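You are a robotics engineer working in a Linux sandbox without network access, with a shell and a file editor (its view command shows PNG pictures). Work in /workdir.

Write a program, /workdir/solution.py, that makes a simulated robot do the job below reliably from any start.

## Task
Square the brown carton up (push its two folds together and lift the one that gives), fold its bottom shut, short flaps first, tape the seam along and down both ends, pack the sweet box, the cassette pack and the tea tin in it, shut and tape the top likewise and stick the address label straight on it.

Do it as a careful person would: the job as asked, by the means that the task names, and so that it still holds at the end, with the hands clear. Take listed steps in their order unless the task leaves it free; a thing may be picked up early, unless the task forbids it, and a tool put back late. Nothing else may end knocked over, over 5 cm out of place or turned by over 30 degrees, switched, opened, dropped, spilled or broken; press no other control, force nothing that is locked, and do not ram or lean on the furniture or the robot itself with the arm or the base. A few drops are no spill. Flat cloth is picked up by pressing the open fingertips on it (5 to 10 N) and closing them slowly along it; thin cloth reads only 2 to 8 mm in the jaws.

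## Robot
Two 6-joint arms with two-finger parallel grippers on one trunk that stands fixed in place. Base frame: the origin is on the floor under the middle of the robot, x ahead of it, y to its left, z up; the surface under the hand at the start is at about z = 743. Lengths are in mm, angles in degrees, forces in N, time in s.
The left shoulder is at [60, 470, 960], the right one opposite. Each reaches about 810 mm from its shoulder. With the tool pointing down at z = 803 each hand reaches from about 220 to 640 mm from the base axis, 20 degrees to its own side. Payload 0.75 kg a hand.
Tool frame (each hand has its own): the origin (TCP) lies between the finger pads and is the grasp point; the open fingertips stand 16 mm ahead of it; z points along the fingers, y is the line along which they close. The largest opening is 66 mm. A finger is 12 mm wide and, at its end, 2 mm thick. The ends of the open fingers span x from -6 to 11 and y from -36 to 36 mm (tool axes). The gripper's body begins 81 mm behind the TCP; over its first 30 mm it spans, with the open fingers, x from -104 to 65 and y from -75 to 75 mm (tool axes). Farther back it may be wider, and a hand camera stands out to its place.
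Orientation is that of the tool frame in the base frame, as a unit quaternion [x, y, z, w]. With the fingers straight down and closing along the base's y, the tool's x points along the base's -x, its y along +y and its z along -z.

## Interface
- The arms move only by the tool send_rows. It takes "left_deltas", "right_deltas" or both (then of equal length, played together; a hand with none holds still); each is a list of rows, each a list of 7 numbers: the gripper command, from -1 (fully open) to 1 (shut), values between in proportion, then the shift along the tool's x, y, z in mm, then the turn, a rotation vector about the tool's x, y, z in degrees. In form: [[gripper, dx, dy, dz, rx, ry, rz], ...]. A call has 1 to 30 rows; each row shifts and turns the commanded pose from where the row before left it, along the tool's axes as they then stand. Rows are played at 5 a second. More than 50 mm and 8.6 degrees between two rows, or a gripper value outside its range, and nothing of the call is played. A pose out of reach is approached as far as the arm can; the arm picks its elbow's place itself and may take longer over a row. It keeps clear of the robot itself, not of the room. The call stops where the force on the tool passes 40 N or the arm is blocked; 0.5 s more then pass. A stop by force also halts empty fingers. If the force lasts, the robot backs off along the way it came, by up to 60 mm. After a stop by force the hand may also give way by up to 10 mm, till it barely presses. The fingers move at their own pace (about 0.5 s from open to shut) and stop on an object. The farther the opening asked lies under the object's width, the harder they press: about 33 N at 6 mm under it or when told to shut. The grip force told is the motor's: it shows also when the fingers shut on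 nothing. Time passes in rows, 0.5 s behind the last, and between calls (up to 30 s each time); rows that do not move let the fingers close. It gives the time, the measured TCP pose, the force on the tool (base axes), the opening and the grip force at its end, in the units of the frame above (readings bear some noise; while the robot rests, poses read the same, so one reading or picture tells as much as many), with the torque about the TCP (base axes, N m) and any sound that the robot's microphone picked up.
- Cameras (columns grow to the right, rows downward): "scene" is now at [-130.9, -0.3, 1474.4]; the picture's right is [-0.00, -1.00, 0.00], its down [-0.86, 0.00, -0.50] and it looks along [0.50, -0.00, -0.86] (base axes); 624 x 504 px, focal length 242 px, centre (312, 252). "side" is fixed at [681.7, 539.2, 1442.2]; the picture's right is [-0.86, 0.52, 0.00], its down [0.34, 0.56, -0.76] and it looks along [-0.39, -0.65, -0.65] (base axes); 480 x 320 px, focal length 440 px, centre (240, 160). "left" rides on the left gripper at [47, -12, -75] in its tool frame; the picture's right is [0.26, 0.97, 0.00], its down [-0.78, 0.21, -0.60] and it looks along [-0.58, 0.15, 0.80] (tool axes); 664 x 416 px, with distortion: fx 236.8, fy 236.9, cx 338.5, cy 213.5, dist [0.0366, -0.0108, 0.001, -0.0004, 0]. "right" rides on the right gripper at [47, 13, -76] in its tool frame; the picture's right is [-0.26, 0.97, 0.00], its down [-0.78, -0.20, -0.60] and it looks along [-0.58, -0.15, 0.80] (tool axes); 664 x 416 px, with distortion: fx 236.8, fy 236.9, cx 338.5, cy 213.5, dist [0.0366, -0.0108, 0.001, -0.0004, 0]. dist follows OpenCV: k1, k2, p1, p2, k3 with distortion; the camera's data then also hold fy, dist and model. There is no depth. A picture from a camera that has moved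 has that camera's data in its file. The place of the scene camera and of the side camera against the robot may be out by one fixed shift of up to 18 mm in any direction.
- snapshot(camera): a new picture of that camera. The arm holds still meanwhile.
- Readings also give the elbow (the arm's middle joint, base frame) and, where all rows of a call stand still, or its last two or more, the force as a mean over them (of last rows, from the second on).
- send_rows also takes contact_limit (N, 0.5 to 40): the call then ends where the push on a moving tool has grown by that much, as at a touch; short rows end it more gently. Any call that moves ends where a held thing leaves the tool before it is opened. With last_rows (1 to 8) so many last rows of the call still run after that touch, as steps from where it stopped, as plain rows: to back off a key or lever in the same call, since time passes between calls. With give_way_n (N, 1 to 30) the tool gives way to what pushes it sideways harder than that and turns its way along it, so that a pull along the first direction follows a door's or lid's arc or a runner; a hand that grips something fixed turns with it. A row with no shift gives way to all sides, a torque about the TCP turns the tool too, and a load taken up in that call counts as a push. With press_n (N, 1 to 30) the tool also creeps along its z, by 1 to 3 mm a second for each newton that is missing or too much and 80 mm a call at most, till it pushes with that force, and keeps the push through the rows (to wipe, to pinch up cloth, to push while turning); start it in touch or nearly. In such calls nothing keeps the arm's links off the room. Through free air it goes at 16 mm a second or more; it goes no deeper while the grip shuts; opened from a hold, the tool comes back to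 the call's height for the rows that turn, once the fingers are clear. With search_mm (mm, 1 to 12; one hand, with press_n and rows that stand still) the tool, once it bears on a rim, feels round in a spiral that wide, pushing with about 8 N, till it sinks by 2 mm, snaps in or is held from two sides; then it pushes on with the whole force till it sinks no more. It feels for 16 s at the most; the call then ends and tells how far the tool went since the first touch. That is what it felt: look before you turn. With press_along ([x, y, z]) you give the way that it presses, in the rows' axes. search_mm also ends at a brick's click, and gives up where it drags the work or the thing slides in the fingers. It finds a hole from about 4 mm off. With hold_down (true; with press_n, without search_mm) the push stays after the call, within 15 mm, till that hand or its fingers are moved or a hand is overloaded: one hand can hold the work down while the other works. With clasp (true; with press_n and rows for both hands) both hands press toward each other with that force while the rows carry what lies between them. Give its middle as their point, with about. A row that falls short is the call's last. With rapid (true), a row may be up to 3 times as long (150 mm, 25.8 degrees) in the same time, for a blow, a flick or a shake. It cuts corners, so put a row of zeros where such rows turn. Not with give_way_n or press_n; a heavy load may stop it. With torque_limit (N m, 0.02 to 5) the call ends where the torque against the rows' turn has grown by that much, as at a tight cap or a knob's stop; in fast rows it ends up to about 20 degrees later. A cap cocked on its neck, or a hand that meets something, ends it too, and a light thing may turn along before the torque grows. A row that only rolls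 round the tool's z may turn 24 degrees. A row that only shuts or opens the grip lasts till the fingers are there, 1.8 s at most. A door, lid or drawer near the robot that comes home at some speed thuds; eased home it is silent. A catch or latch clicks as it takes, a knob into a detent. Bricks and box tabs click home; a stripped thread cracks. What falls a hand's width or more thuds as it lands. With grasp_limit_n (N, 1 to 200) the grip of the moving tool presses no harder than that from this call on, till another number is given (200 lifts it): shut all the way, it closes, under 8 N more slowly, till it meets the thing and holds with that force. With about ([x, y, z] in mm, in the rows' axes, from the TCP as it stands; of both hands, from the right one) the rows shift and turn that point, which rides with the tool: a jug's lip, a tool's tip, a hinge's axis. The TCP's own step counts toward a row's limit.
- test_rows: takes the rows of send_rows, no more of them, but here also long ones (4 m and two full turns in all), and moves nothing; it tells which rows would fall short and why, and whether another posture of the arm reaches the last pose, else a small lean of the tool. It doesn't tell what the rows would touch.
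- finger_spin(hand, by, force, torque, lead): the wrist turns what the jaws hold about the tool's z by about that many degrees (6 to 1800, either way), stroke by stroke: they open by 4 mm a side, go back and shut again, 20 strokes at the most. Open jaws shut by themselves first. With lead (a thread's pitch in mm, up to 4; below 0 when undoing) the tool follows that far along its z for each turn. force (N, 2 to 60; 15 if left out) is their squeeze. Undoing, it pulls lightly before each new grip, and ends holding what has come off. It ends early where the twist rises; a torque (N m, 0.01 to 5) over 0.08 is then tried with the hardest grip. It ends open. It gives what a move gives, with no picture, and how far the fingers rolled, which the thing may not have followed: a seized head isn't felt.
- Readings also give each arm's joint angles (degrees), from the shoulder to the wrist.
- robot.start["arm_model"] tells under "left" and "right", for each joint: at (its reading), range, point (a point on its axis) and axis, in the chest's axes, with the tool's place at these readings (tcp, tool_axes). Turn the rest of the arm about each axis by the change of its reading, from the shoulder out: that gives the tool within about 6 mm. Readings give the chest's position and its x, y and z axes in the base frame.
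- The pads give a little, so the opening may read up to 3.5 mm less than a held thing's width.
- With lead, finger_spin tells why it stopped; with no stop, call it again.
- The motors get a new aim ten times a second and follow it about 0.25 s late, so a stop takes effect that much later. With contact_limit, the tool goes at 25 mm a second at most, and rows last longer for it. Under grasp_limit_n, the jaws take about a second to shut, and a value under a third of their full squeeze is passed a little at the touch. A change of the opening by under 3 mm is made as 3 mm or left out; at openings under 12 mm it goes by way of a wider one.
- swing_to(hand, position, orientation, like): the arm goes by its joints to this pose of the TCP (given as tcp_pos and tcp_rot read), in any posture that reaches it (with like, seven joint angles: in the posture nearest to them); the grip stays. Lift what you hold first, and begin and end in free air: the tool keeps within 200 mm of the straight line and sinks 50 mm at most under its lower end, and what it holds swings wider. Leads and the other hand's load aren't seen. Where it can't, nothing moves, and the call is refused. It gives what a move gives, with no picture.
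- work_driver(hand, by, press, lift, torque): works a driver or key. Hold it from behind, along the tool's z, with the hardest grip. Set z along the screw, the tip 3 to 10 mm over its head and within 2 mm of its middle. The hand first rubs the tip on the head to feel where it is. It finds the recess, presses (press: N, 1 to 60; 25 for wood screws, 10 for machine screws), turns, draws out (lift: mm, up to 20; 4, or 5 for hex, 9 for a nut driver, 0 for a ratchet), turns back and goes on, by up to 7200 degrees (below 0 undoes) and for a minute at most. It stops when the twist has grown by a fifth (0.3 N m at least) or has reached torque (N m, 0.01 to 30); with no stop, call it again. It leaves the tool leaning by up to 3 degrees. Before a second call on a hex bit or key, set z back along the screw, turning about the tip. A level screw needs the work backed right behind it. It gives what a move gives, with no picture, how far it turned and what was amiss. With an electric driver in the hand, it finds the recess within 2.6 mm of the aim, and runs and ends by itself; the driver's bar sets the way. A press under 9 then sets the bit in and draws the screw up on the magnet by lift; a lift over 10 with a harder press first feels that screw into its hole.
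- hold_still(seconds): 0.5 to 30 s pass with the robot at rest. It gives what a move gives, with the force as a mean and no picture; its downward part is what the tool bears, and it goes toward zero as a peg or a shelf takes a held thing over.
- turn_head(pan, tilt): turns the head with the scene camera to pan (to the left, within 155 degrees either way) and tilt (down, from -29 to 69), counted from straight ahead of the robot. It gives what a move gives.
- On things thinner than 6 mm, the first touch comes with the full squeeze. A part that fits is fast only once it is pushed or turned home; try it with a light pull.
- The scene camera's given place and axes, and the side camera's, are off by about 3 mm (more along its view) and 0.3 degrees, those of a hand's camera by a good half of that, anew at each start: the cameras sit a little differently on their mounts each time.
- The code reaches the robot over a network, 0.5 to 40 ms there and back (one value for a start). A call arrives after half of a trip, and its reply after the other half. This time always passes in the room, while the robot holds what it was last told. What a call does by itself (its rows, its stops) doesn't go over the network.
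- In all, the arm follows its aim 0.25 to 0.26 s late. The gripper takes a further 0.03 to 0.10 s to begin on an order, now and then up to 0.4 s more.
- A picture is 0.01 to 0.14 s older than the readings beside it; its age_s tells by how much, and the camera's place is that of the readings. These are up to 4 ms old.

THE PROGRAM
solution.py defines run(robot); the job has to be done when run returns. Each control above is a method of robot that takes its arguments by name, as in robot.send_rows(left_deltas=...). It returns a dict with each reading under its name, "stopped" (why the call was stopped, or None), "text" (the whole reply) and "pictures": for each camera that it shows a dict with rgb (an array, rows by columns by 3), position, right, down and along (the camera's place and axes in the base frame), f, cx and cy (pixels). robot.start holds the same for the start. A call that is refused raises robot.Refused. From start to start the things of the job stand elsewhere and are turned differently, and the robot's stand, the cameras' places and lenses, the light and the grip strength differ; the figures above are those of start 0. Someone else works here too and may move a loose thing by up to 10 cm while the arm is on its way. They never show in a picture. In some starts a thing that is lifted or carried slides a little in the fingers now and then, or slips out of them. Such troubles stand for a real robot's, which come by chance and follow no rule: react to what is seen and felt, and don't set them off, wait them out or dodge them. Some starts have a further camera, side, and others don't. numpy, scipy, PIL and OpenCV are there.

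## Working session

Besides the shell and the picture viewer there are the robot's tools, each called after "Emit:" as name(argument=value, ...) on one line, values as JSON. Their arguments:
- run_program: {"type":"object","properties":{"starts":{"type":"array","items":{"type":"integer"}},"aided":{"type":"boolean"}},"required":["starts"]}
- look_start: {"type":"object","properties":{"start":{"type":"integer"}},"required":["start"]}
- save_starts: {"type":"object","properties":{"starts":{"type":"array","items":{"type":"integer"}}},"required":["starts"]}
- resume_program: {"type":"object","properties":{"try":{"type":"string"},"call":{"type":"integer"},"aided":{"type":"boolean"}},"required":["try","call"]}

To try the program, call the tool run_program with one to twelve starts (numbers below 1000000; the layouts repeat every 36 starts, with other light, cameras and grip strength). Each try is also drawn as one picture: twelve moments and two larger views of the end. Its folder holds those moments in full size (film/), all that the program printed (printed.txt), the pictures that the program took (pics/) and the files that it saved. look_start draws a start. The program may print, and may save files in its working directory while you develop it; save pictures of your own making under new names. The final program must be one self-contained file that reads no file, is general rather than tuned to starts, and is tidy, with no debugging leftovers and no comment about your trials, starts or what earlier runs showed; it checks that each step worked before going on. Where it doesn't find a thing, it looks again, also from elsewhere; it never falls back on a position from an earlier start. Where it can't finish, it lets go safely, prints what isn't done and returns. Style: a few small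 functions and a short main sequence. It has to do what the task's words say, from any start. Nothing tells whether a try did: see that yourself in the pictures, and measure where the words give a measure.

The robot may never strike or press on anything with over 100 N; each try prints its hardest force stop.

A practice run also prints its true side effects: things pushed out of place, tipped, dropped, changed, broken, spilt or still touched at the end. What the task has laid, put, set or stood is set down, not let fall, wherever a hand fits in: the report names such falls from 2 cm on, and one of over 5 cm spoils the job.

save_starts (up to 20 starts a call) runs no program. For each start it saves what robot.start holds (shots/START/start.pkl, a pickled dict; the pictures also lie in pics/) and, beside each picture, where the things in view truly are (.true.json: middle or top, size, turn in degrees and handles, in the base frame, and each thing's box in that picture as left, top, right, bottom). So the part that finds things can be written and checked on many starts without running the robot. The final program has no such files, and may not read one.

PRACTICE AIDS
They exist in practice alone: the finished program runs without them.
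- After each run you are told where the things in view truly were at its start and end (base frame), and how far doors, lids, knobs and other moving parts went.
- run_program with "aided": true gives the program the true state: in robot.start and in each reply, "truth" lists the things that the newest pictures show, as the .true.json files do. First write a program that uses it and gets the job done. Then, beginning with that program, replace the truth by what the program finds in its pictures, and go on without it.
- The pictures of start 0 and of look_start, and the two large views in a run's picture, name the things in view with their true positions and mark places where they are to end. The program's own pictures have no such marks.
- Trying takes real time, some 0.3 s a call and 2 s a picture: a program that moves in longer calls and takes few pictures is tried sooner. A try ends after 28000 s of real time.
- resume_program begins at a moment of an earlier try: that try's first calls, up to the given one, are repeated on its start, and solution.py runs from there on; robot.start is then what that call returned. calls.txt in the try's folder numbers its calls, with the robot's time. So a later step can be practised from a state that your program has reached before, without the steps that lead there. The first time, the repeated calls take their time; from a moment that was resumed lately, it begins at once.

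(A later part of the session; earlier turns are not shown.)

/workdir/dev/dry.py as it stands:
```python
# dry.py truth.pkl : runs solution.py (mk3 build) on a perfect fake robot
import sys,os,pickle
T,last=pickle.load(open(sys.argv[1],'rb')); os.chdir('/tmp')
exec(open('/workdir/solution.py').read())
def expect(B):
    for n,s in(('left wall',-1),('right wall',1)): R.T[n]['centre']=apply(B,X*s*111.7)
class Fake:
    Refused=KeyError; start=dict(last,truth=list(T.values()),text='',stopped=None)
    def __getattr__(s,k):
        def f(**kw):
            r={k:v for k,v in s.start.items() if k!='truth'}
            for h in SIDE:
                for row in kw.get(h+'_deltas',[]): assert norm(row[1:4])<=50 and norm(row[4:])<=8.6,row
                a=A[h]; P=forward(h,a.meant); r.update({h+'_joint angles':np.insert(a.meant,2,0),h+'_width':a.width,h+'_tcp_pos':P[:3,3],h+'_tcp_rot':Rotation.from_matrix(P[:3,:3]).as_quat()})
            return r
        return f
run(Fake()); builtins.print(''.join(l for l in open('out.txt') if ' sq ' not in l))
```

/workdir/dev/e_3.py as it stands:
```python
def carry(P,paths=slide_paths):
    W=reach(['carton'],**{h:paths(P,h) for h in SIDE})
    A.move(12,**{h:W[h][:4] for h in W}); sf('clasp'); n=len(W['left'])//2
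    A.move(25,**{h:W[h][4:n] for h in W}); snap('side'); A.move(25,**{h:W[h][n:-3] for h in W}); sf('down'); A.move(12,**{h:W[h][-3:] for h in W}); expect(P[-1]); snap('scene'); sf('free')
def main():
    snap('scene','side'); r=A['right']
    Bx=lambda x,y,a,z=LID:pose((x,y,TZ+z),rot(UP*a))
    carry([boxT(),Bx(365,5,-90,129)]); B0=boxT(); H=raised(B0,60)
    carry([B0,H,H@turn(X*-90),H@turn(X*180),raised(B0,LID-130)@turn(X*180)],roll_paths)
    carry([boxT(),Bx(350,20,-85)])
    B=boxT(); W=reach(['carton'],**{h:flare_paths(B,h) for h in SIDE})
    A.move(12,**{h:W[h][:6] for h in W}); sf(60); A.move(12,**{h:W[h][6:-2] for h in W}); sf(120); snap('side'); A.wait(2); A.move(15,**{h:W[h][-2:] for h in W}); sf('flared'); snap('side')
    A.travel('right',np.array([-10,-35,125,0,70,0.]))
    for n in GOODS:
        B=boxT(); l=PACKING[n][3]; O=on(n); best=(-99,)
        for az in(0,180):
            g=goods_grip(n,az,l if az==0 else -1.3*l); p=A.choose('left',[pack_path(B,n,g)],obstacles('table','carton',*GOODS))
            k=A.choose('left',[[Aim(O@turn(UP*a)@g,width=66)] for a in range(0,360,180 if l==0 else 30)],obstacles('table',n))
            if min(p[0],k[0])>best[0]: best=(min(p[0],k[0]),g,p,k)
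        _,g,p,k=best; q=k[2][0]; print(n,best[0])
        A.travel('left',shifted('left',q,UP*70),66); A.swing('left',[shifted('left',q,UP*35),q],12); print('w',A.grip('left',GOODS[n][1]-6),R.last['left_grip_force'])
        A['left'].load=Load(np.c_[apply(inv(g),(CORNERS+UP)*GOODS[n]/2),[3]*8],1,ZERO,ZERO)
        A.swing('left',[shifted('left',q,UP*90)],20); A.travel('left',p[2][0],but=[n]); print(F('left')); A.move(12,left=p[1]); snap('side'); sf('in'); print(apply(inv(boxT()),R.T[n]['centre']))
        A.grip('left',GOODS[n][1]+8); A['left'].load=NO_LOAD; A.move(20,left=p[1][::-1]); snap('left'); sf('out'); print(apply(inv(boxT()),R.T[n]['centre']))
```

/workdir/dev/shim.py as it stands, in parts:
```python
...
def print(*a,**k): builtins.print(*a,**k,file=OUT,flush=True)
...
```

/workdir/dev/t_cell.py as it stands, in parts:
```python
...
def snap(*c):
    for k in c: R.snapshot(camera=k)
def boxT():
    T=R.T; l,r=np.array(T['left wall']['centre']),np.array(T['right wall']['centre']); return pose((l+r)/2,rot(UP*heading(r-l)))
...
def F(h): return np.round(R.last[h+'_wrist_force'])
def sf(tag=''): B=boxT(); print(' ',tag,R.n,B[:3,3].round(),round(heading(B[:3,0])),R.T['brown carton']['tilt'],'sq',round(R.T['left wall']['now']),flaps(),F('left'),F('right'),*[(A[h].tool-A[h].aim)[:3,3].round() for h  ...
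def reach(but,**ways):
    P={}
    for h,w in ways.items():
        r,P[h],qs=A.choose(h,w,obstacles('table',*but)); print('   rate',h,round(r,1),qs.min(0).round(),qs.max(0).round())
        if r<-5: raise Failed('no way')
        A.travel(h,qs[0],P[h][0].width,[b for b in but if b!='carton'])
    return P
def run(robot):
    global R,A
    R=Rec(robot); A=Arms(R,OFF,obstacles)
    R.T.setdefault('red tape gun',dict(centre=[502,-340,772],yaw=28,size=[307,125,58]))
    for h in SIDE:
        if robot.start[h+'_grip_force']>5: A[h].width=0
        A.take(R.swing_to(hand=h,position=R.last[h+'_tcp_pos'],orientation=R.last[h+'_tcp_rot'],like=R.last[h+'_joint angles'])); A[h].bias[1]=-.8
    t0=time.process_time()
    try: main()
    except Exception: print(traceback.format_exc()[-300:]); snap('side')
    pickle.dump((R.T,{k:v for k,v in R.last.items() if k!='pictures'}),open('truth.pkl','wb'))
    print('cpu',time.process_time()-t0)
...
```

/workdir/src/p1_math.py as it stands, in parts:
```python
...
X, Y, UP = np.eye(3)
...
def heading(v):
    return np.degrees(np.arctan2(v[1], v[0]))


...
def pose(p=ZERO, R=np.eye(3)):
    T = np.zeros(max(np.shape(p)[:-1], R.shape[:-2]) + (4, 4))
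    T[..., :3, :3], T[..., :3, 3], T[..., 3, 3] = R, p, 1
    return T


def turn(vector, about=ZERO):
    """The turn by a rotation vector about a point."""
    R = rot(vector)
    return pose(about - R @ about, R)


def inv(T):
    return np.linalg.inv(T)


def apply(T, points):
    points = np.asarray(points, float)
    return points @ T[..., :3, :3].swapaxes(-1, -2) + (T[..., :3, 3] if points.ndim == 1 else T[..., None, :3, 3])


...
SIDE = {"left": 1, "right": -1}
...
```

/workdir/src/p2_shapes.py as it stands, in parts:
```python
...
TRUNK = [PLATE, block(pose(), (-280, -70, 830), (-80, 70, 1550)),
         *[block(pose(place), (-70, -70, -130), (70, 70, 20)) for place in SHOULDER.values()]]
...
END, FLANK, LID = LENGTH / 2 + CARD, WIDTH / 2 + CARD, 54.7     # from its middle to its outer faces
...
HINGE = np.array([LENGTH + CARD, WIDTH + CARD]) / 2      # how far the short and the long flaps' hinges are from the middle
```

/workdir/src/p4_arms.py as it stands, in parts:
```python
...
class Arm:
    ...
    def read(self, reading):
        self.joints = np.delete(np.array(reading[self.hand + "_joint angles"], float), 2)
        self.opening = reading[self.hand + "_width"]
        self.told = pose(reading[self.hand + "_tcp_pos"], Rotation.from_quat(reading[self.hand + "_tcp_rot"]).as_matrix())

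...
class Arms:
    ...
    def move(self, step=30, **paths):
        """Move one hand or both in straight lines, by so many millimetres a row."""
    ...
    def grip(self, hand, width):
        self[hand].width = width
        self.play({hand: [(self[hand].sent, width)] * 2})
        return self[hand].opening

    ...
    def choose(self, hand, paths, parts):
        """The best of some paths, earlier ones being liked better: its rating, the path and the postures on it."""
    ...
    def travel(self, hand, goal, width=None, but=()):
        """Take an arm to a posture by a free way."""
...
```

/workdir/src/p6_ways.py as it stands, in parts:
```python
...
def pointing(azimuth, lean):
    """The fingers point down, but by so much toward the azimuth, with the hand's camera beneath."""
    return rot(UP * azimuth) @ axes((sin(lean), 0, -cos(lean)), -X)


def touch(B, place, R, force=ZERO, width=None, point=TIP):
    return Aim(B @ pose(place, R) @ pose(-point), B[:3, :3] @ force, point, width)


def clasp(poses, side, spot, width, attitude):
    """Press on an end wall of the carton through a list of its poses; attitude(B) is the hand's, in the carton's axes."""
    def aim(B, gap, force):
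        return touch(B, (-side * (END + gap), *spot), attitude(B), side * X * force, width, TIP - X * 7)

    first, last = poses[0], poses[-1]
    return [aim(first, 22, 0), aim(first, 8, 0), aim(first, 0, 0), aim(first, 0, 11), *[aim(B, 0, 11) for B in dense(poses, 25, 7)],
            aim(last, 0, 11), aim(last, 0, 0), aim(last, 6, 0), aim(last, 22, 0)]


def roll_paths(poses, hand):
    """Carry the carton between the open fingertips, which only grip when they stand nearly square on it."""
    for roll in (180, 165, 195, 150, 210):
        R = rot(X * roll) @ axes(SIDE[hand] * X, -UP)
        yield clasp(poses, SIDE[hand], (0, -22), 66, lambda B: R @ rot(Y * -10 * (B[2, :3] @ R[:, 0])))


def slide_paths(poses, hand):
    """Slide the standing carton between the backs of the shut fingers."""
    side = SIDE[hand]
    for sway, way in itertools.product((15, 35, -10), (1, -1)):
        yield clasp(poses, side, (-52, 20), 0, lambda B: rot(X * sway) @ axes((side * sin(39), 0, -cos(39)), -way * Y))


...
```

View /workdir/v/a.png

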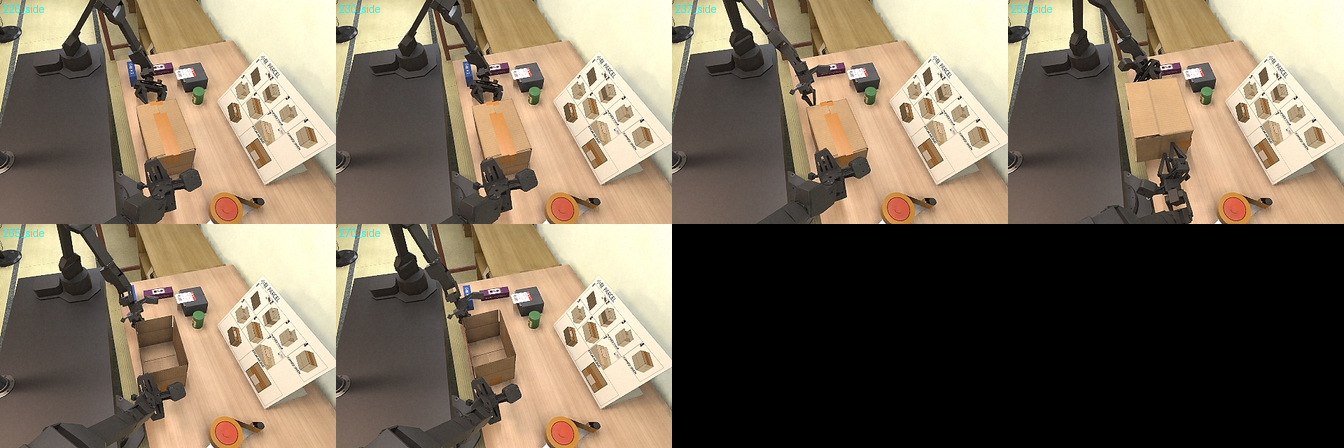

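```bash
cd /workdir && cat > dev/e_4.py <<'E'
def main():
    snap('scene','left'); l=A['left']; B=boxT(); sf('start')
    def tip(h): return apply(inv(boxT())@A[h].tool,[2,0,16]).round(1)
    print(tip('left'))
    W=reach(['carton'],right=[[touch(B,(HINGE[0],0,z),pointing(a,10),width=40) for z in(150,105)] for a in(90,-90)])
    A.move(12,**W); print(A.grip('right',0)); sf('held'); print(tip('left'))
    T=l.aim
    for d in(4,8,12,16,24,32):
        A.move(8,left=[pose(-B[:3,0]*d)@T]); sf(d); print(tip('left'))
        if tip('left')[0]<-END-8: break
    snap('left'); A.grip('right',40); A.move(12,right=W['right'][:1])
    if tip('left')[0]>-END-8: return
    for f in(3,5,7,9,11):
        B=boxT(); P=[B,pose((20,-20,0))@B@turn(UP*5),B]
        W=reach(['carton'],**{h:slide_paths(P,h) for h in SIDE}); W={h:[a._replace(force=a.force*f/11) for a in W[h]] for h in W}
        A.move(12,**{h:W[h][:4] for h in W}); sf(f); print(tip('left'),tip('right'))
        A.move(25,**{h:W[h][4:-3] for h in W}); print(tip('left'),tip('right')); A.move(12,**{h:W[h][-3:] for h in W}); print(tip('left'),tip('right'))
        if tip('left')[0]>-END-8 or tip('right')[0]<END+8: break
    snap('left','right')
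E
./mk3 dev/e_4.py;  timeout 200 python3 dev/dry.py runs/063*/truth.pkl | tail -3
```

```text
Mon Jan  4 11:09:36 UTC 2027
[-135.5  -52.    20. ] [135.5 -52.   20. ]
cpu 0.555993459
```

Emit:
resume_program(try="063_start11", call=218, aided=true)

```text
start 11: the program ran to its end; ended at 413 s after 19 calls; force stops 0; side effects: carton left is still touched; picture: runs/064_start11/film.png
truly, at the start (base frame, mm): brown carton middle [380.0, 9.0, 745.0], turned -91.0 degrees; sweet box middle [442.0, 231.0, 761.0], turned -141.0 degrees; brown carton inside top [333.0, 9.0, 821.0], turned -91.0 degrees; cassette pack middle [306.0, 297.0, 778.0], turned -71.0 degrees; tea tin middle [585.0, 190.0, 778.0], turned 13.0 degrees; address label middle [552.0, 307.0, 818.0], turned -89.0 degrees; brown carton front bottom flap middle [289.0, 10.0, 745.0], turned to 0.0 degrees (shut 90.0, open 0.0); label feeder middle [590.0, 308.0, 780.0], turned -89.0 degrees; brown carton left bottom flap middle [293.0, 45.0, 751.0], turned to 0.0 degrees (shut 90.0, open 0.0); brown carton back bottom flap middle [287.0, -140.0, 754.0], turned to 0.0 degrees (shut 90.0, open 0.0); brown carton left wall middle [381.0, 44.0, 751.0], turned to 2.0 degrees (shut 90.0, open 0.0); brown carton back wall middle [378.0, -141.0, 754.0], turned to 178.0 degrees (shut 90.0, open 0.0); brown carton left top flap middle [468.0, 43.0, 751.0], turned to 0.0 degrees (shut 90.0, open 0.0); brown carton front top flap middle [472.0, 8.0, 745.0], turned to 0.0 degrees (shut 90.0, open 0.0); brown carton back top flap middle [470.0, -142.0, 754.0], turned to 0.0 degrees (shut 90.0, open 0.0)
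truly, at the end (base frame, mm): brown carton middle [416.0, 77.0, 799.0], turned -88.0 degrees; sweet box middle [440.0, 418.0, 761.0], turned -180.0 degrees; cassette pack middle [304.0, 401.0, 778.0], turned -90.0 degrees; tea tin middle [585.0, 190.0, 778.0], turned 13.0 degrees; address label middle [552.0, 307.0, 818.0], turned -89.0 degrees; brown carton left wall middle [334.0, 182.0, 800.0], turned to 87.5 degrees (shut 90.0, open 0.0); brown carton left top flap middle [335.0, 182.0, 887.0], turned to 0.0 degrees (shut 90.0, open 0.0); brown carton right top flap middle [344.0, -42.0, 885.0], turned to -0.5 degrees (shut 90.0, open 0.0); brown carton left bottom flap middle [338.0, 145.0, 750.0], turned to 89.9 degrees (shut 90.0, open 0.0); brown carton back wall middle [263.0, 64.0, 799.0], turned to 92.5 degrees (shut 90.0, open 0.0); brown carton back top flap middle [263.0, 64.0, 890.0], turned to 0.9 degrees (shut 90.0, open 0.0); brown carton back bottom flap middle [301.0, 66.0, 746.0], turned to 90.2 degrees (shut 90.0, open 0.0); brown carton right wall middle [344.0, -41.0, 798.0], turned to 87.5 degrees (shut 90.0, open 0.0); brown carton front bottom flap middle [378.0, 76.0, 746.0], turned to 90.1 degrees (shut 90.0, open 0.0); brown carton front top flap middle [416.0, 76.0, 890.0], turned to 0.2 degrees (shut 90.0, open 0.0); brown carton right bottom flap middle [341.0, -3.0, 749.0], turned to 89.9 degrees (shut 90.0, open 0.0)
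truly, parts that move: brown carton front bottom flap turns from 90 (shut) to 0 (open) degrees: 0 at the start, 0 to 90.2 on the way, 90.1 at the end; brown carton left bottom flap turns from 90 (shut) to 0 (open) degrees: 0 at the start, 0 to 90 on the way, 89.9 at the end; brown carton back bottom flap turns from 90 (shut) to 0 (open) degrees: 0 at the start, 0 to 90.3 on the way, 90.2 at the end; brown carton left wall turns from 90 (shut) to 0 (open) degrees: 2 at the start, 2 to 87.5 on the way, 87.5 at the end; brown carton back wall turns from 90 (shut) to 0 (open) degrees: 178 at the start, 92.5 to 178 on the way, 92.5 at the end; brown carton left top flap turns from 90 (shut) to 0 (open) degrees: 0 at the start, 0 to 0 on the way, 0 at the end; brown carton front top flap turns from 90 (shut) to 0 (open) degrees: 0 at the start, 0 to 0.5 on the way, 0.2 at the end; brown carton back top flap turns from 90 (shut) to 0 (open) degrees: 0 at the start, 0 to 1 on the way, 0.9 at the end
```

```bash
cd /workdir && SKIP=scene ./last 2 1 4
```

```text
runs/064_start11 237 413.3 s send_rows
 start 4 [345 40 798] -87 90 sq 88 [1, 0, 0, 0] [-1 1 6] [1 -1 2] [0 0 0] [-0 -1 -1]
[-110.7 -52.3 21.5]
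 rate right 11.9 [57 25 74 -9 68 55] [57 27 80 -8 75 56]
2.8
 held 10 [344 40 798] -87 90 sq 88 [1, 0, 0, 0] [1 -1 4] [0 -0 2] [0 0 0] [0 1 -1]
[-110.4 -52.3 21.5]
 4 11 [343 43 798] -87 90 sq 88 [1, -1, 0, 0] [4 -7 0] [-0 2 4] [-1 -1 -0] [-2 3 -1]
[-110.6 -52.4 21.3]
 8 12 [342 46 798] -88 90 sq 88 [1, -2, 0, 0] [5 -8 0] [-0 3 2] [-0 -2 1] [-3 4 -1]
[-110.8 -52.4 21.5]
 12 13 [341 48 798] -88 90 sq 88 [1, -3, 0, 0] [4 -10 -0] [-2 4 1] [-1 -4 2] [-4 5 -1]
[-110.4 -51.9 22.7]
 16 14 [340 52 799] -88 90 sq 88 [1, -5, 0, 0] [4 -10 0] [-2 5 0] [-1 -4 2] [-5 6 -2]
[-110.4 -52.7 22.5]
 24 15 [339 58 800] -88 90 sq 88 [1, -8, 0, 0] [5 -12 -2] [-2 7 -0] [-2 -6 4] [-7 8 -2]
[-110.3 -53 23.2]
 32 16 [338 63 801] -89 90 sq 88 [1, -10, 0, 0] [5 -15 -2] [-3 8 -1] [-2 -8 5] [-9 10 -2]
[-110 -52.6 23.9]
cpu 0.20853826000000003
(1328, 416)
```

View /workdir/v/a.png

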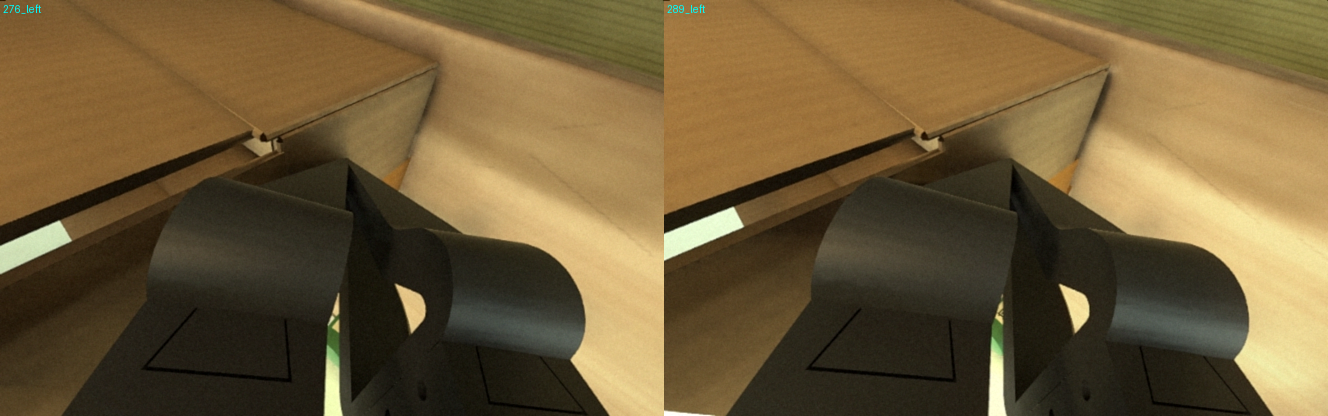

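```bash
cd /workdir && grep -n "" runs/063_start11/calls.txt | sed -n '200,210p' ; cat > dev/e_4.py <<'E'
def push_paths(poses,hand):
    for lean,az in itertools.product((45,55,35),(0,)):
        yield [a._replace(T=a.T@pose(-7*X)) for a in clasp(poses,SIDE[hand],(0,-10),66,lambda B:pointing(90-90*SIDE[hand],lean))]
def sq_paths(poses,hand):
    yield clasp(poses,SIDE[hand],(0,22),66,lambda B:pointing(90-90*SIDE[hand],80))
def main():
    snap('scene'); sf('start')
    def tip(h): return apply(inv(boxT())@A[h].tool,[2,0,16]).round(1)
    for name,paths,fs in(('push',push_paths,(5,12,20)),('sq',sq_paths,(5,7,11,15)),('side',slide_paths,(1,3,5)),('sq',sq_paths,(20,25)),('side',slide_paths,(7,9,11))):
      for f in fs:
        B=boxT(); P=[B,pose((0,20,20*(name=='sq')))@B@turn(UP*(4 if name=='sq' else 15)),B]
        W={}
        for h in SIDE:
            r,w,qs=A.choose(h,paths(P,h),TRUNK); W[h]=[a._replace(force=a.force*f/11) for a in w]
            if f==fs[0]: A.travel(h,qs[0],w[0].width)
        A.move(12,**{h:W[h][:4] for h in W}); a=tip('left'),tip('right'),F('left')[1]
        A.move(25,**{h:W[h][4:-3] for h in W}); A.move(12,**{h:W[h][-3:] for h in W}); D=inv(B)@boxT(); print(name,f,*a,'|',tip('left')[0],tip('right')[0],D[:3,3].round(),round(heading(D[:3,0])))
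        if tip('left')[0]>-END-12 or tip('right')[0]<END+12: snap('left','right'); return
E
./mk3 dev/e_4.py;  timeout 200 python3 dev/dry.py runs/063*/truth.pkl | tail -3
```

```text
200:200 366.9 s send_rows
201:201 367.9 s send_rows
202:202 367.9 s snapshot
203:203 374.5 s send_rows
204:204 375.3 s send_rows
205:205 376.6 s send_rows
206:206 376.6 s snapshot
207:207 380.3 s send_rows
208:208 381.2 s send_rows
209:209 382.6 s send_rows
210:210 385.8 s send_rows
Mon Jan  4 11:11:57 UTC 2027
side 11 [-113.5  -52.    20. ] [113.5 -52.   20. ] -5.0 | -135.5 135.5 [0. 0. 0.] 0
cpu 1.62769349
```

Emit:
resume_program(try="063_start11", call=206, aided=true)

```text
start 11: the program ran to its end; ended at 422 s after 22 calls; force stops 1, the hardest at 42 N; side effects: pc label feed is still touched; picture: runs/065_start11/film.png
truly, at the start (base frame, mm): brown carton middle [380.0, 9.0, 745.0], turned -91.0 degrees; sweet box middle [442.0, 231.0, 761.0], turned -141.0 degrees; brown carton inside top [333.0, 9.0, 821.0], turned -91.0 degrees; cassette pack middle [306.0, 297.0, 778.0], turned -71.0 degrees; tea tin middle [585.0, 190.0, 778.0], turned 13.0 degrees; address label middle [552.0, 307.0, 818.0], turned -89.0 degrees; brown carton front bottom flap middle [289.0, 10.0, 745.0], turned to 0.0 degrees (shut 90.0, open 0.0); label feeder middle [590.0, 308.0, 780.0], turned -89.0 degrees; brown carton left bottom flap middle [293.0, 45.0, 751.0], turned to 0.0 degrees (shut 90.0, open 0.0); brown carton back bottom flap middle [287.0, -140.0, 754.0], turned to 0.0 degrees (shut 90.0, open 0.0); brown carton left wall middle [381.0, 44.0, 751.0], turned to 2.0 degrees (shut 90.0, open 0.0); brown carton back wall middle [378.0, -141.0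, 754.0], turned to 178.0 degrees (shut 90.0, open 0.0); brown carton left top flap middle [468.0, 43.0, 751.0], turned to 0.0 degrees (shut 90.0, open 0.0); brown carton front top flap middle [472.0, 8.0, 745.0], turned to 0.0 degrees (shut 90.0, open 0.0); brown carton back top flap middle [470.0, -142.0, 754.0], turned to 0.0 degrees (shut 90.0, open 0.0)
truly, at the end (base frame, mm): brown carton middle [587.0, -19.0, 798.0], turned -101.0 degrees; sweet box middle [440.0, 418.0, 761.0], turned -180.0 degrees; brown carton inside top [512.0, -4.0, 751.0], turned -101.0 degrees; cassette pack middle [304.0, 401.0, 778.0], turned -90.0 degrees; tea tin middle [585.0, 190.0, 778.0], turned 13.0 degrees; address label middle [552.0, 307.0, 818.0], turned -89.0 degrees; brown carton right wall middle [489.0, -117.0, 798.0], turned to 87.4 degrees (shut 90.0, open 0.0); brown carton right bottom flap middle [495.0, -80.0, 748.0], turned to 89.9 degrees (shut 90.0, open 0.0); brown carton right top flap middle [489.0, -117.0, 885.0], turned to -0.0 degrees (shut 90.0, open 0.0); brown carton left top flap middle [533.0, 102.0, 885.0], turned to -0.0 degrees (shut 90.0, open 0.0); brown carton left wall middle [533.0, 102.0, 798.0], turned to 87.4 degrees (shut 90.0, open 0.0); label feeder middle [590.0, 308.0, 780.0], turned -89.0 degrees; brown carton back wall middle [435.0, 4.0, 798.0], turned to 92.6 degrees (shut 90.0, open 0.0); brown carton back bottom flap middle [473.0, -3.0, 745.0], turned to 90.2 degrees (shut 90.0, open 0.0); brown carton back top flap middle [436.0, 4.0, 889.0], turned to 0.9 degrees (shut 90.0, open 0.0); brown carton front bottom flap middle [549.0, -12.0, 745.0], turned to 90.2 degrees (shut 90.0, open 0.0)
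truly, parts that move: brown carton front bottom flap turns from 90 (shut) to 0 (open) degrees: 0 at the start, 0 to 90.2 on the way, 90.2 at the end; brown carton left bottom flap turns from 90 (shut) to 0 (open) degrees: 0 at the start, 0 to 90 on the way, 89.9 at the end; brown carton back bottom flap turns from 90 (shut) to 0 (open) degrees: 0 at the start, 0 to 90.3 on the way, 90.2 at the end; brown carton left wall turns from 90 (shut) to 0 (open) degrees: 2 at the start, 2 to 87.5 on the way, 87.4 at the end; brown carton back wall turns from 90 (shut) to 0 (open) degrees: 178 at the start, 92.5 to 178 on the way, 92.6 at the end; brown carton left top flap turns from 90 (shut) to 0 (open) degrees: 0 at the start, 0 to 0 on the way, -0 at the end; brown carton front top flap turns from 90 (shut) to 0 (open) degrees: 0 at the start, 0 to 0.5 on the way, 0.2 at the end; brown carton back top flap turns from 90 (shut) to 0 (open) degrees: 0 at the start, 0 to 1 on the way, 0.9 at the end
```

```bash
cd /workdir && SKIP=scene ./last 2 1 4
```

```text
runs/065_start11 228 422.1 s snapshot
 start 3 [370 4 798] -89 90 sq 88 [1, 0, 0, 0] [0 0 2] [-1 -0 2] [-0 0 -1] [-0 -0 -1]
push 5 [-117.3 -4.6 -9.2] [116.3 7.3 -10.2] 17.0 | -127.7 131.7 [1 46 0] -4
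push 12 [-117.6 -2.2 -8.9] [116.3 8.2 -9 ] 24.0 | -129.5 131.5 [2 46 0] -4
push 20 [-117.4 -2.4 -7.8] [116.5 7.9 -9 ] 31.0 | -126.6 133.6 [0 49 0] -4
 !! 21 stopped in row 26 (left hand): the force on the tool passed its limit at 42 N (the readings are from after the stop); the commanded pose is now the measured one
^^^^^^^^
 File "solution.py", line 366, in take
 raise (Slipped if "left the tool" in trouble else Failed)(trouble)
<run_path>.Failed: stopped in row 26 (left hand): the force on the tool passed its limit at 42 N (the readings are from after the stop); the commanded pose is now the measured one

cpu 0.6348946200000001
(960, 320)
```

```bash
cd /workdir && sed -i "s/(('push',push_paths,(5,12,20)),/(/" dev/e_4.py && sed -i 's/P=\[B,pose((0,20,20\*(name==.sq.)))@B@turn(UP\*(4 if name==.sq. else 15)),B\]/B0=pose((370,4,TZ+LID),rot(UP*-90)); P=[B,pose((0,20,20*(name=="sq")))@B@turn(UP*(4 if name=="sq" else 15)),B0]/; s/inv(B)@boxT()/inv(B0)@boxT()/' dev/e_4.py && ./mk3 dev/e_4.py;  timeout 200 python3 dev/dry.py runs/063*/truth.pkl | tail -3
```

```text
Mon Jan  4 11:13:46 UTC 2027
sq 5 [-113.5    0.    22. ] [113.5  -0.   22. ] -5.0 | -97.5 173.1 [-36. -25.   0.] 3
cpu 0.33492435
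```

Emit:
resume_program(try="063_start11", call=206, aided=true)

```text
start 11: the program ran to its end; ended at 496 s after 58 calls; force stops 0; side effects: none; picture: runs/066_start11/film.png
truly, at the start (base frame, mm): brown carton middle [380.0, 9.0, 745.0], turned -91.0 degrees; sweet box middle [442.0, 231.0, 761.0], turned -141.0 degrees; brown carton inside top [333.0, 9.0, 821.0], turned -91.0 degrees; cassette pack middle [306.0, 297.0, 778.0], turned -71.0 degrees; tea tin middle [585.0, 190.0, 778.0], turned 13.0 degrees; address label middle [552.0, 307.0, 818.0], turned -89.0 degrees; brown carton front bottom flap middle [289.0, 10.0, 745.0], turned to 0.0 degrees (shut 90.0, open 0.0); label feeder middle [590.0, 308.0, 780.0], turned -89.0 degrees; brown carton left bottom flap middle [293.0, 45.0, 751.0], turned to 0.0 degrees (shut 90.0, open 0.0); brown carton back bottom flap middle [287.0, -140.0, 754.0], turned to 0.0 degrees (shut 90.0, open 0.0); brown carton left wall middle [381.0, 44.0, 751.0], turned to 2.0 degrees (shut 90.0, open 0.0); brown carton back wall middle [378.0, -141.0, 754.0], turned to 178.0 degrees (shut 90.0, open 0.0); brown carton left top flap middle [468.0, 43.0, 751.0], turned to 0.0 degrees (shut 90.0, open 0.0); brown carton front top flap middle [472.0, 8.0, 745.0], turned to 0.0 degrees (shut 90.0, open 0.0); brown carton back top flap middle [470.0, -142.0, 754.0], turned to 0.0 degrees (shut 90.0, open 0.0)
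truly, at the end (base frame, mm): brown carton middle [449.0, 7.0, 798.0], turned -91.0 degrees; sweet box middle [440.0, 418.0, 761.0], turned -180.0 degrees; brown carton inside top [372.0, 8.0, 751.0], turned -91.0 degrees; cassette pack middle [304.0, 401.0, 778.0], turned -90.0 degrees; tea tin middle [585.0, 190.0, 778.0], turned 13.0 degrees; address label middle [552.0, 307.0, 818.0], turned -89.0 degrees; brown carton left wall middle [373.0, 117.0, 798.0], turned to 87.5 degrees (shut 90.0, open 0.0); brown carton right wall middle [371.0, -107.0, 798.0], turned to 87.5 degrees (shut 90.0, open 0.0); brown carton left top flap middle [373.0, 117.0, 885.0], turned to -0.0 degrees (shut 90.0, open 0.0); brown carton right top flap middle [371.0, -106.0, 885.0], turned to 1.5 degrees (shut 90.0, open 0.0); brown carton right bottom flap middle [370.0, -69.0, 748.0], turned to 89.8 degrees (shut 90.0, open 0.0); brown carton left bottom flap middle [374.0, 79.0, 748.0], turned to 89.8 degrees (shut 90.0, open 0.0); brown carton back wall middle [295.0, 2.0, 798.0], turned to 92.5 degrees (shut 90.0, open 0.0); brown carton back top flap middle [296.0, 2.0, 889.0], turned to 0.9 degrees (shut 90.0, open 0.0); brown carton back bottom flap middle [333.0, 2.0, 745.0], turned to 90.1 degrees (shut 90.0, open 0.0); brown carton front bottom flap middle [410.0, 8.0, 745.0], turned to 90.1 degrees (shut 90.0, open 0.0)
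truly, parts that move: brown carton front bottom flap turns from 90 (shut) to 0 (open) degrees: 0 at the start, 0 to 90.2 on the way, 90.1 at the end; brown carton left bottom flap turns from 90 (shut) to 0 (open) degrees: 0 at the start, 0 to 90 on the way, 89.8 at the end; brown carton back bottom flap turns from 90 (shut) to 0 (open) degrees: 0 at the start, 0 to 90.3 on the way, 90.1 at the end; brown carton left wall turns from 90 (shut) to 0 (open) degrees: 2 at the start, 2 to 87.5 on the way, 87.5 at the end; brown carton back wall turns from 90 (shut) to 0 (open) degrees: 178 at the start, 92.5 to 178 on the way, 92.5 at the end; brown carton left top flap turns from 90 (shut) to 0 (open) degrees: 0 at the start, 0 to 0 on the way, -0 at the end; brown carton front top flap turns from 90 (shut) to 0 (open) degrees: 0 at the start, 0 to 0.2 on the way, 0.2 at the end; brown carton back top flap turns from 90 (shut) to 0 (open) degrees: 0 at the start, 0 to 0.9 on the way, 0.9 at the end
```

```bash
cd /workdir && SKIP=scene ./last 2 1 4
```

```text
runs/066_start11 264 495.8 s send_rows
 start 3 [370 4 798] -89 90 sq 88 [1, 0, 0, 0] [0 0 2] [-1 -0 2] [-0 0 -1] [-0 -0 -1]
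sq 5 [-114.6 0.3 23.1] [114.2 0 22.3] 9.0 | -134.5 134.9 [-0 0 0] -1
sq 7 [-114.6 -0.3 23.3] [113.8 -0.5 21.6] 11.0 | -134.8 134.5 [-0 1 0] -2
sq 11 [-114.6 -0.3 22.8] [113.8 -0.4 21.5] 14.0 | -135.4 134.8 [0 0 0] -1
sq 15 [-114.7 -0.2 23.1] [113.4 -0.9 21.1] 17.0 | -133.9 134.6 [-0 0 0] -1
side 1 [-111.8 -51.7 20.1] [116.4 -50.8 19.6] 5.0 | -133.1 136.0 [-2 3 0] 0
side 3 [-111.8 -52.8 20.7] [115.6 -50.4 20 ] 7.0 | -133.1 135.4 [-1 1 0] -1
side 5 [-111.4 -55 20.8] [115.8 -51.6 19.8] 9.0 | -134.0 135.9 [-1 0 0] -1
sq 20 [-114.5 -1.2 21.2] [113.6 1.8 22.2] 24.0 | -134.4 134.7 [0 0 0] -2
sq 25 [-114.6 -0.5 20.9] [113.4 0.2 22.5] 32.0 | -133.8 135.2 [-0 0 0] -2
side 7 [-111.8 -49.3 21 ] [116 -50.5 20.6] 12.0 | -133.0 136.4 [-1 -1 0] -1
side 9 [-112 -52.8 20.9] [115.6 -50.8 21.7] 15.0 | -132.0 135.9 [-1 1 0] -1
side 11 [-111.7 -53 21.4] [115 -52.4 21.4] 16.0 | -131.7 135.5 [-1 2 0] -1
cpu 1.1648834799999999Traceback (most recent call last):
  File "/workdir/dev/mont.py", line 13, in <module>
    w=max(i.width for i in ims);h=max(i.height for i in ims)
ValueError: max() iterable argument is empty
```

```bash
cd /workdir && python3 - <<'E'
s=open('src/p6_ways.py').read()
s=s.replace("def clasp(poses, side, spot, width, attitude):","def clasp(poses, side, spot, width, squeeze, attitude):").replace(", 0, 11)",", 0, squeeze)").replace("(0, -22), 66,","(0, -22), 66, 11,").replace("(-52, 20), 0,","(-52, 20), 0, 4,")
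open('src/p6_ways.py','w').write(s)
s=open('dev/e_3.py').read()
s=''.join(l for l in s.splitlines(True) if not l.startswith('    carry('))
open('dev/e_3.py','w').write(s)
E
./mk3 dev/e_3.py; timeout 200 python3 dev/dry.py runs/066*/truth.pkl | head -3
```

```text
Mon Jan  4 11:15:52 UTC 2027Traceback (most recent call last):
  File "/workdir/dev/dry.py", line 17, in <module>
    run(Fake()); builtins.print(''.join(l for l in open('out.txt') if ' sq ' not in l))
    ~~~^^^^^^^^
  File "<string>", line 628, in run
  File "<string>", line 588, in __init__
  File "<string>", line 590, in note
KeyError: 'name'
```

Emit:
resume_program(try="066_start11", call=264, aided=true)

```text
start 11: the program ran to its end; ended at 588 s after 37 calls; force stops 0; side effects: pc tapes is still touched; picture: runs/067_start11/film.png
truly, at the start (base frame, mm): brown carton middle [380.0, 9.0, 745.0], turned -91.0 degrees; sweet box middle [442.0, 231.0, 761.0], turned -141.0 degrees; brown carton inside top [333.0, 9.0, 821.0], turned -91.0 degrees; cassette pack middle [306.0, 297.0, 778.0], turned -71.0 degrees; tea tin middle [585.0, 190.0, 778.0], turned 13.0 degrees; address label middle [552.0, 307.0, 818.0], turned -89.0 degrees; brown carton front bottom flap middle [289.0, 10.0, 745.0], turned to 0.0 degrees (shut 90.0, open 0.0); label feeder middle [590.0, 308.0, 780.0], turned -89.0 degrees; brown carton left bottom flap middle [293.0, 45.0, 751.0], turned to 0.0 degrees (shut 90.0, open 0.0); brown carton back bottom flap middle [287.0, -140.0, 754.0], turned to 0.0 degrees (shut 90.0, open 0.0); brown carton left wall middle [381.0, 44.0, 751.0], turned to 2.0 degrees (shut 90.0, open 0.0); brown carton back wall middle [378.0, -141.0, 754.0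], turned to 178.0 degrees (shut 90.0, open 0.0); brown carton left top flap middle [468.0, 43.0, 751.0], turned to 0.0 degrees (shut 90.0, open 0.0); brown carton front top flap middle [472.0, 8.0, 745.0], turned to 0.0 degrees (shut 90.0, open 0.0); brown carton back top flap middle [470.0, -142.0, 754.0], turned to 0.0 degrees (shut 90.0, open 0.0)
truly, at the end (base frame, mm): brown carton middle [450.0, 5.0, 798.0], turned -92.0 degrees; sweet box middle [357.0, 33.0, 768.0], turned 80.0 degrees; brown carton inside top [374.0, 8.0, 751.0], turned -92.0 degrees; cassette pack middle [374.0, 52.0, 913.0], turned -102.0 degrees; tea tin middle [585.0, 190.0, 778.0], turned 13.0 degrees; address label middle [552.0, 307.0, 818.0], turned -89.0 degrees; brown carton left top flap middle [377.0, 117.0, 885.0], turned to -0.5 degrees (shut 90.0, open 0.0); brown carton front top flap middle [484.0, 4.0, 870.0], turned to -60.3 degrees (shut 90.0, open 0.0); brown carton back top flap middle [263.0, 5.0, 869.0], turned to -61.9 degrees (shut 90.0, open 0.0); brown carton left wall middle [377.0, 116.0, 798.0], turned to 87.5 degrees (shut 90.0, open 0.0); brown carton right top flap middle [370.0, -106.0, 885.0], turned to 1.4 degrees (shut 90.0, open 0.0); brown carton back wall middle [297.0, 4.0, 798.0], turned to 92.5 degrees (shut 90.0, open 0.0); brown carton left bottom flap middle [377.0, 78.0, 748.0], turned to 89.8 degrees (shut 90.0, open 0.0); brown carton front bottom flap middle [412.0, 7.0, 745.0], turned to 90.1 degrees (shut 90.0, open 0.0); brown carton back bottom flap middle [335.0, 3.0, 745.0], turned to 90.1 degrees (shut 90.0, open 0.0); brown carton right wall middle [370.0, -107.0, 798.0], turned to 87.5 degrees (shut 90.0, open 0.0)
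truly, parts that move: brown carton front bottom flap turns from 90 (shut) to 0 (open) degrees: 0 at the start, 0 to 90.2 on the way, 90.1 at the end; brown carton left bottom flap turns from 90 (shut) to 0 (open) degrees: 0 at the start, 0 to 90 on the way, 89.8 at the end; brown carton back bottom flap turns from 90 (shut) to 0 (open) degrees: 0 at the start, 0 to 90.3 on the way, 90.1 at the end; brown carton left wall turns from 90 (shut) to 0 (open) degrees: 2 at the start, 2 to 87.5 on the way, 87.5 at the end; brown carton back wall turns from 90 (shut) to 0 (open) degrees: 178 at the start, 92.5 to 178 on the way, 92.5 at the end; brown carton left top flap turns from 90 (shut) to 0 (open) degrees: 0 at the start, -0.5 to 0 on the way, -0.5 at the end; brown carton front top flap turns from 90 (shut) to 0 (open) degrees: 0 at the start, -108.7 to 0.2 on the way, -60.3 at the end; brown carton back top flap turns from 90 (shut) to 0 (open) degrees: 0 at the start, -111.6 to 0.9 on the way, -61.9 at the end
```

```bash
cd /workdir && SKIP=scene ./last 4 0.7 12
```

```text
runs/067_start11 301 588.1 s snapshot
 rate left 11.7 [39 33 48 23 57 -62] [44 52 69 27 69 -52]
 rate right 11.7 [55 17 84 20 27 -50] [64 25 104 29 54 -41]
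 60 11 [374 2 798] -93 90 sq 88 [-40, 2, -47, 0] [-13 8 5] [7 1 6] [-8 -8 5] [16 -1 7]
 120 12 [374 4 798] -93 90 sq 88 [-110, 2, -106, 0] [3 -4 7] [2 0 8] [1 -7 12] [4 3 8]
 flared 15 [374 4 798] -92 90 sq 88 [-62, 1, -60, 0] [8 -6 1] [-0 -2 -2] [1 -0 -11] [3 0 -4]
sweet box 12.0
w 43.1 20.5
[-1 3 -3]
 in 25 [374 4 798] -92 90 sq 88 [-62, 1, -60, 0] [1 -2 0] [3 -1 1] [2 -1 1] [0 -1 5]
[-28 -17.4 -29 ]
 out 28 [374 4 798] -92 90 sq 88 [-62, 1, -60, 0] [-5 7 -2] [4 -1 0] [1 0 -6] [0 -1 5]
[-28 -17.4 -30 ]
cassette pack -17.36150588495559
w 34.6 19.6
[1 -2 2]
~~^^^^^^^^^^^^^^
 File "solution.py", line 383, in move
 commands[hand] += self[hand].line(aim, count)
 ~~~~~~~~~~~~~~~^^^^^^^^^^^^
 File "solution.py", line 321, in line
 raise Failed(f"the {self.hand} arm does not reach")
<run_path>.Failed: the left arm does not reach

cpu 0.93967527
(1856, 582)
```

View /workdir/v/a.png

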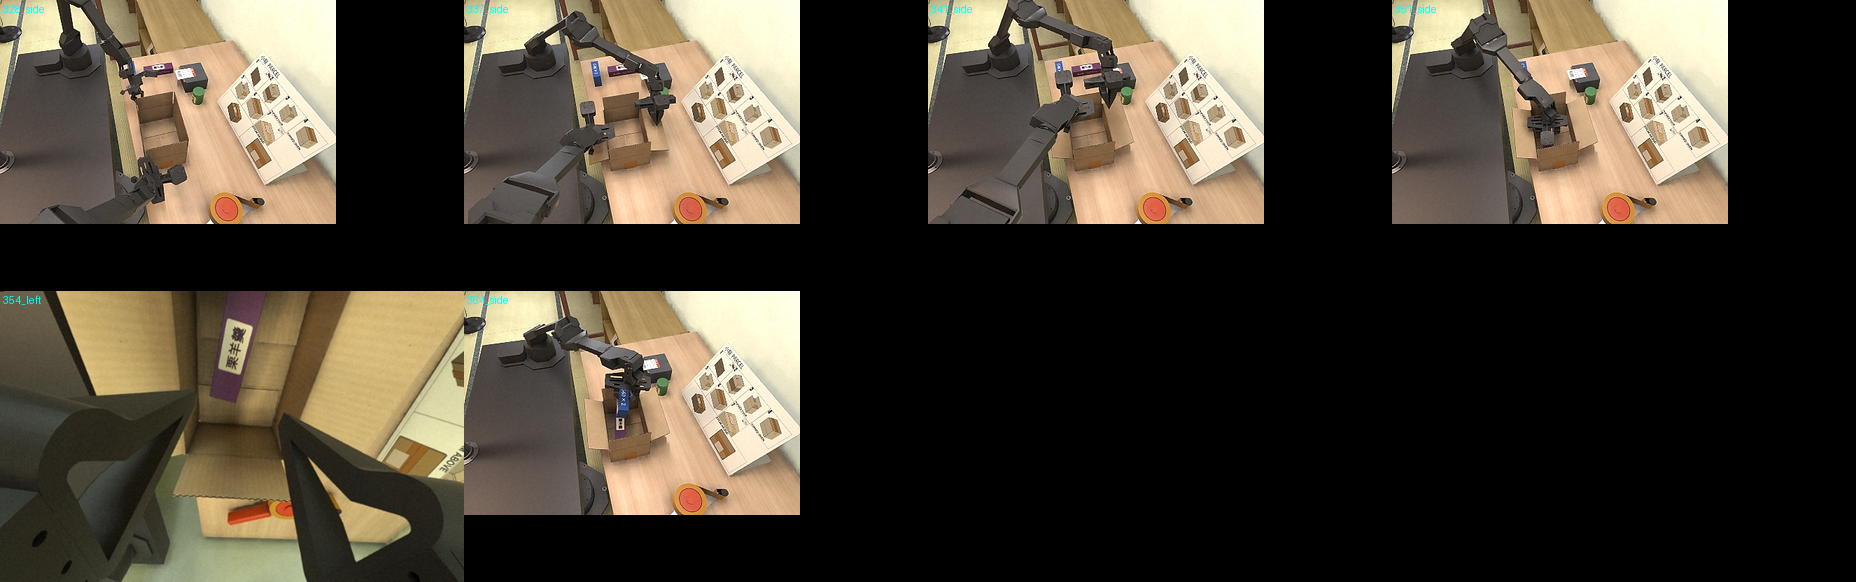

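```bash
cd /workdir && sed -i "s/dict(centre=\[502/dict(name='red tape gun',centre=[502/" dev/t_cell.py && sed -i "s/^T,last=pickle.load(open(sys.argv\[1\],'rb'));/T,last=pickle.load(open(sys.argv[1],'rb')); [t.setdefault('name',n) for n,t in T.items()];/" dev/dry.py && sed -i "s/            if min(p\[0\],k\[0\])>best/            print(az,p[0],k[0],p[2].min(0),p[2].max(0),k[2][0])\n&/" dev/e_3.py && ./mk3 dev/e_3.py; timeout 200 python3 dev/dry.py runs/066*/truth.pkl | head -30
```

```text
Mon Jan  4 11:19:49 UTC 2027
   rate left 11.7 [ 39.  33.  48.  23.  57. -62.] [ 44.  52.  69.  27.  69. -52.]
   rate right 11.7 [ 55.  17.  84.  20.  27. -50.] [ 64.  25. 104.  29.  54. -41.]
0 12.0 12.0 [ 56.3  40.4  44.3  -0.   63.6 -42.2] [ 56.6  46.9  69.4  -0.   95.1 -41.9] [  7.8  26.  112.2  -0.   41.8   7.8]
180 12.0 12.0 [ 56.1  39.5  46.1  -0.   63.1 137.5] [ 56.3  46.4  70.6  -0.   94.3 137.8] [  7.8  26.  112.2  -0.   41.8   7.8]
sweet box 12.0
w 38 16.4
[ 3. -3. -3.]
[-413.6   64.3  -37. ]
[-413.6   64.3  -37. ]
0 -17.76350854618255 12.0 [ 52.   45.2  10.2  -0.   73.3 -46.5] [ 53.5  54.5  56.9  -0.  114.2 -45. ] [ 16.2   3.3 140.6  -0.   36.1 -73.8]
180 -12.39022062143417 12.0 [ 51.7  44.2  15.6  -0.   72.7 133.2] [ 53.2  52.3  58.3  -0.  112.1 134.7] [ 15.4   3.1 140.8  -0.   36.1 105.4]
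cassette pack -12.39022062143417
w 30 16.4
[ 3. -3. -3.]
Traceback (most recent call last):
  File "<string>", line 634, in run
  File "<string>", line 659, in main
  File "<string>", line 383, in move
  File "<string>", line 321, in line
Failed: the left arm does not reach

cpu 0.83464162
```

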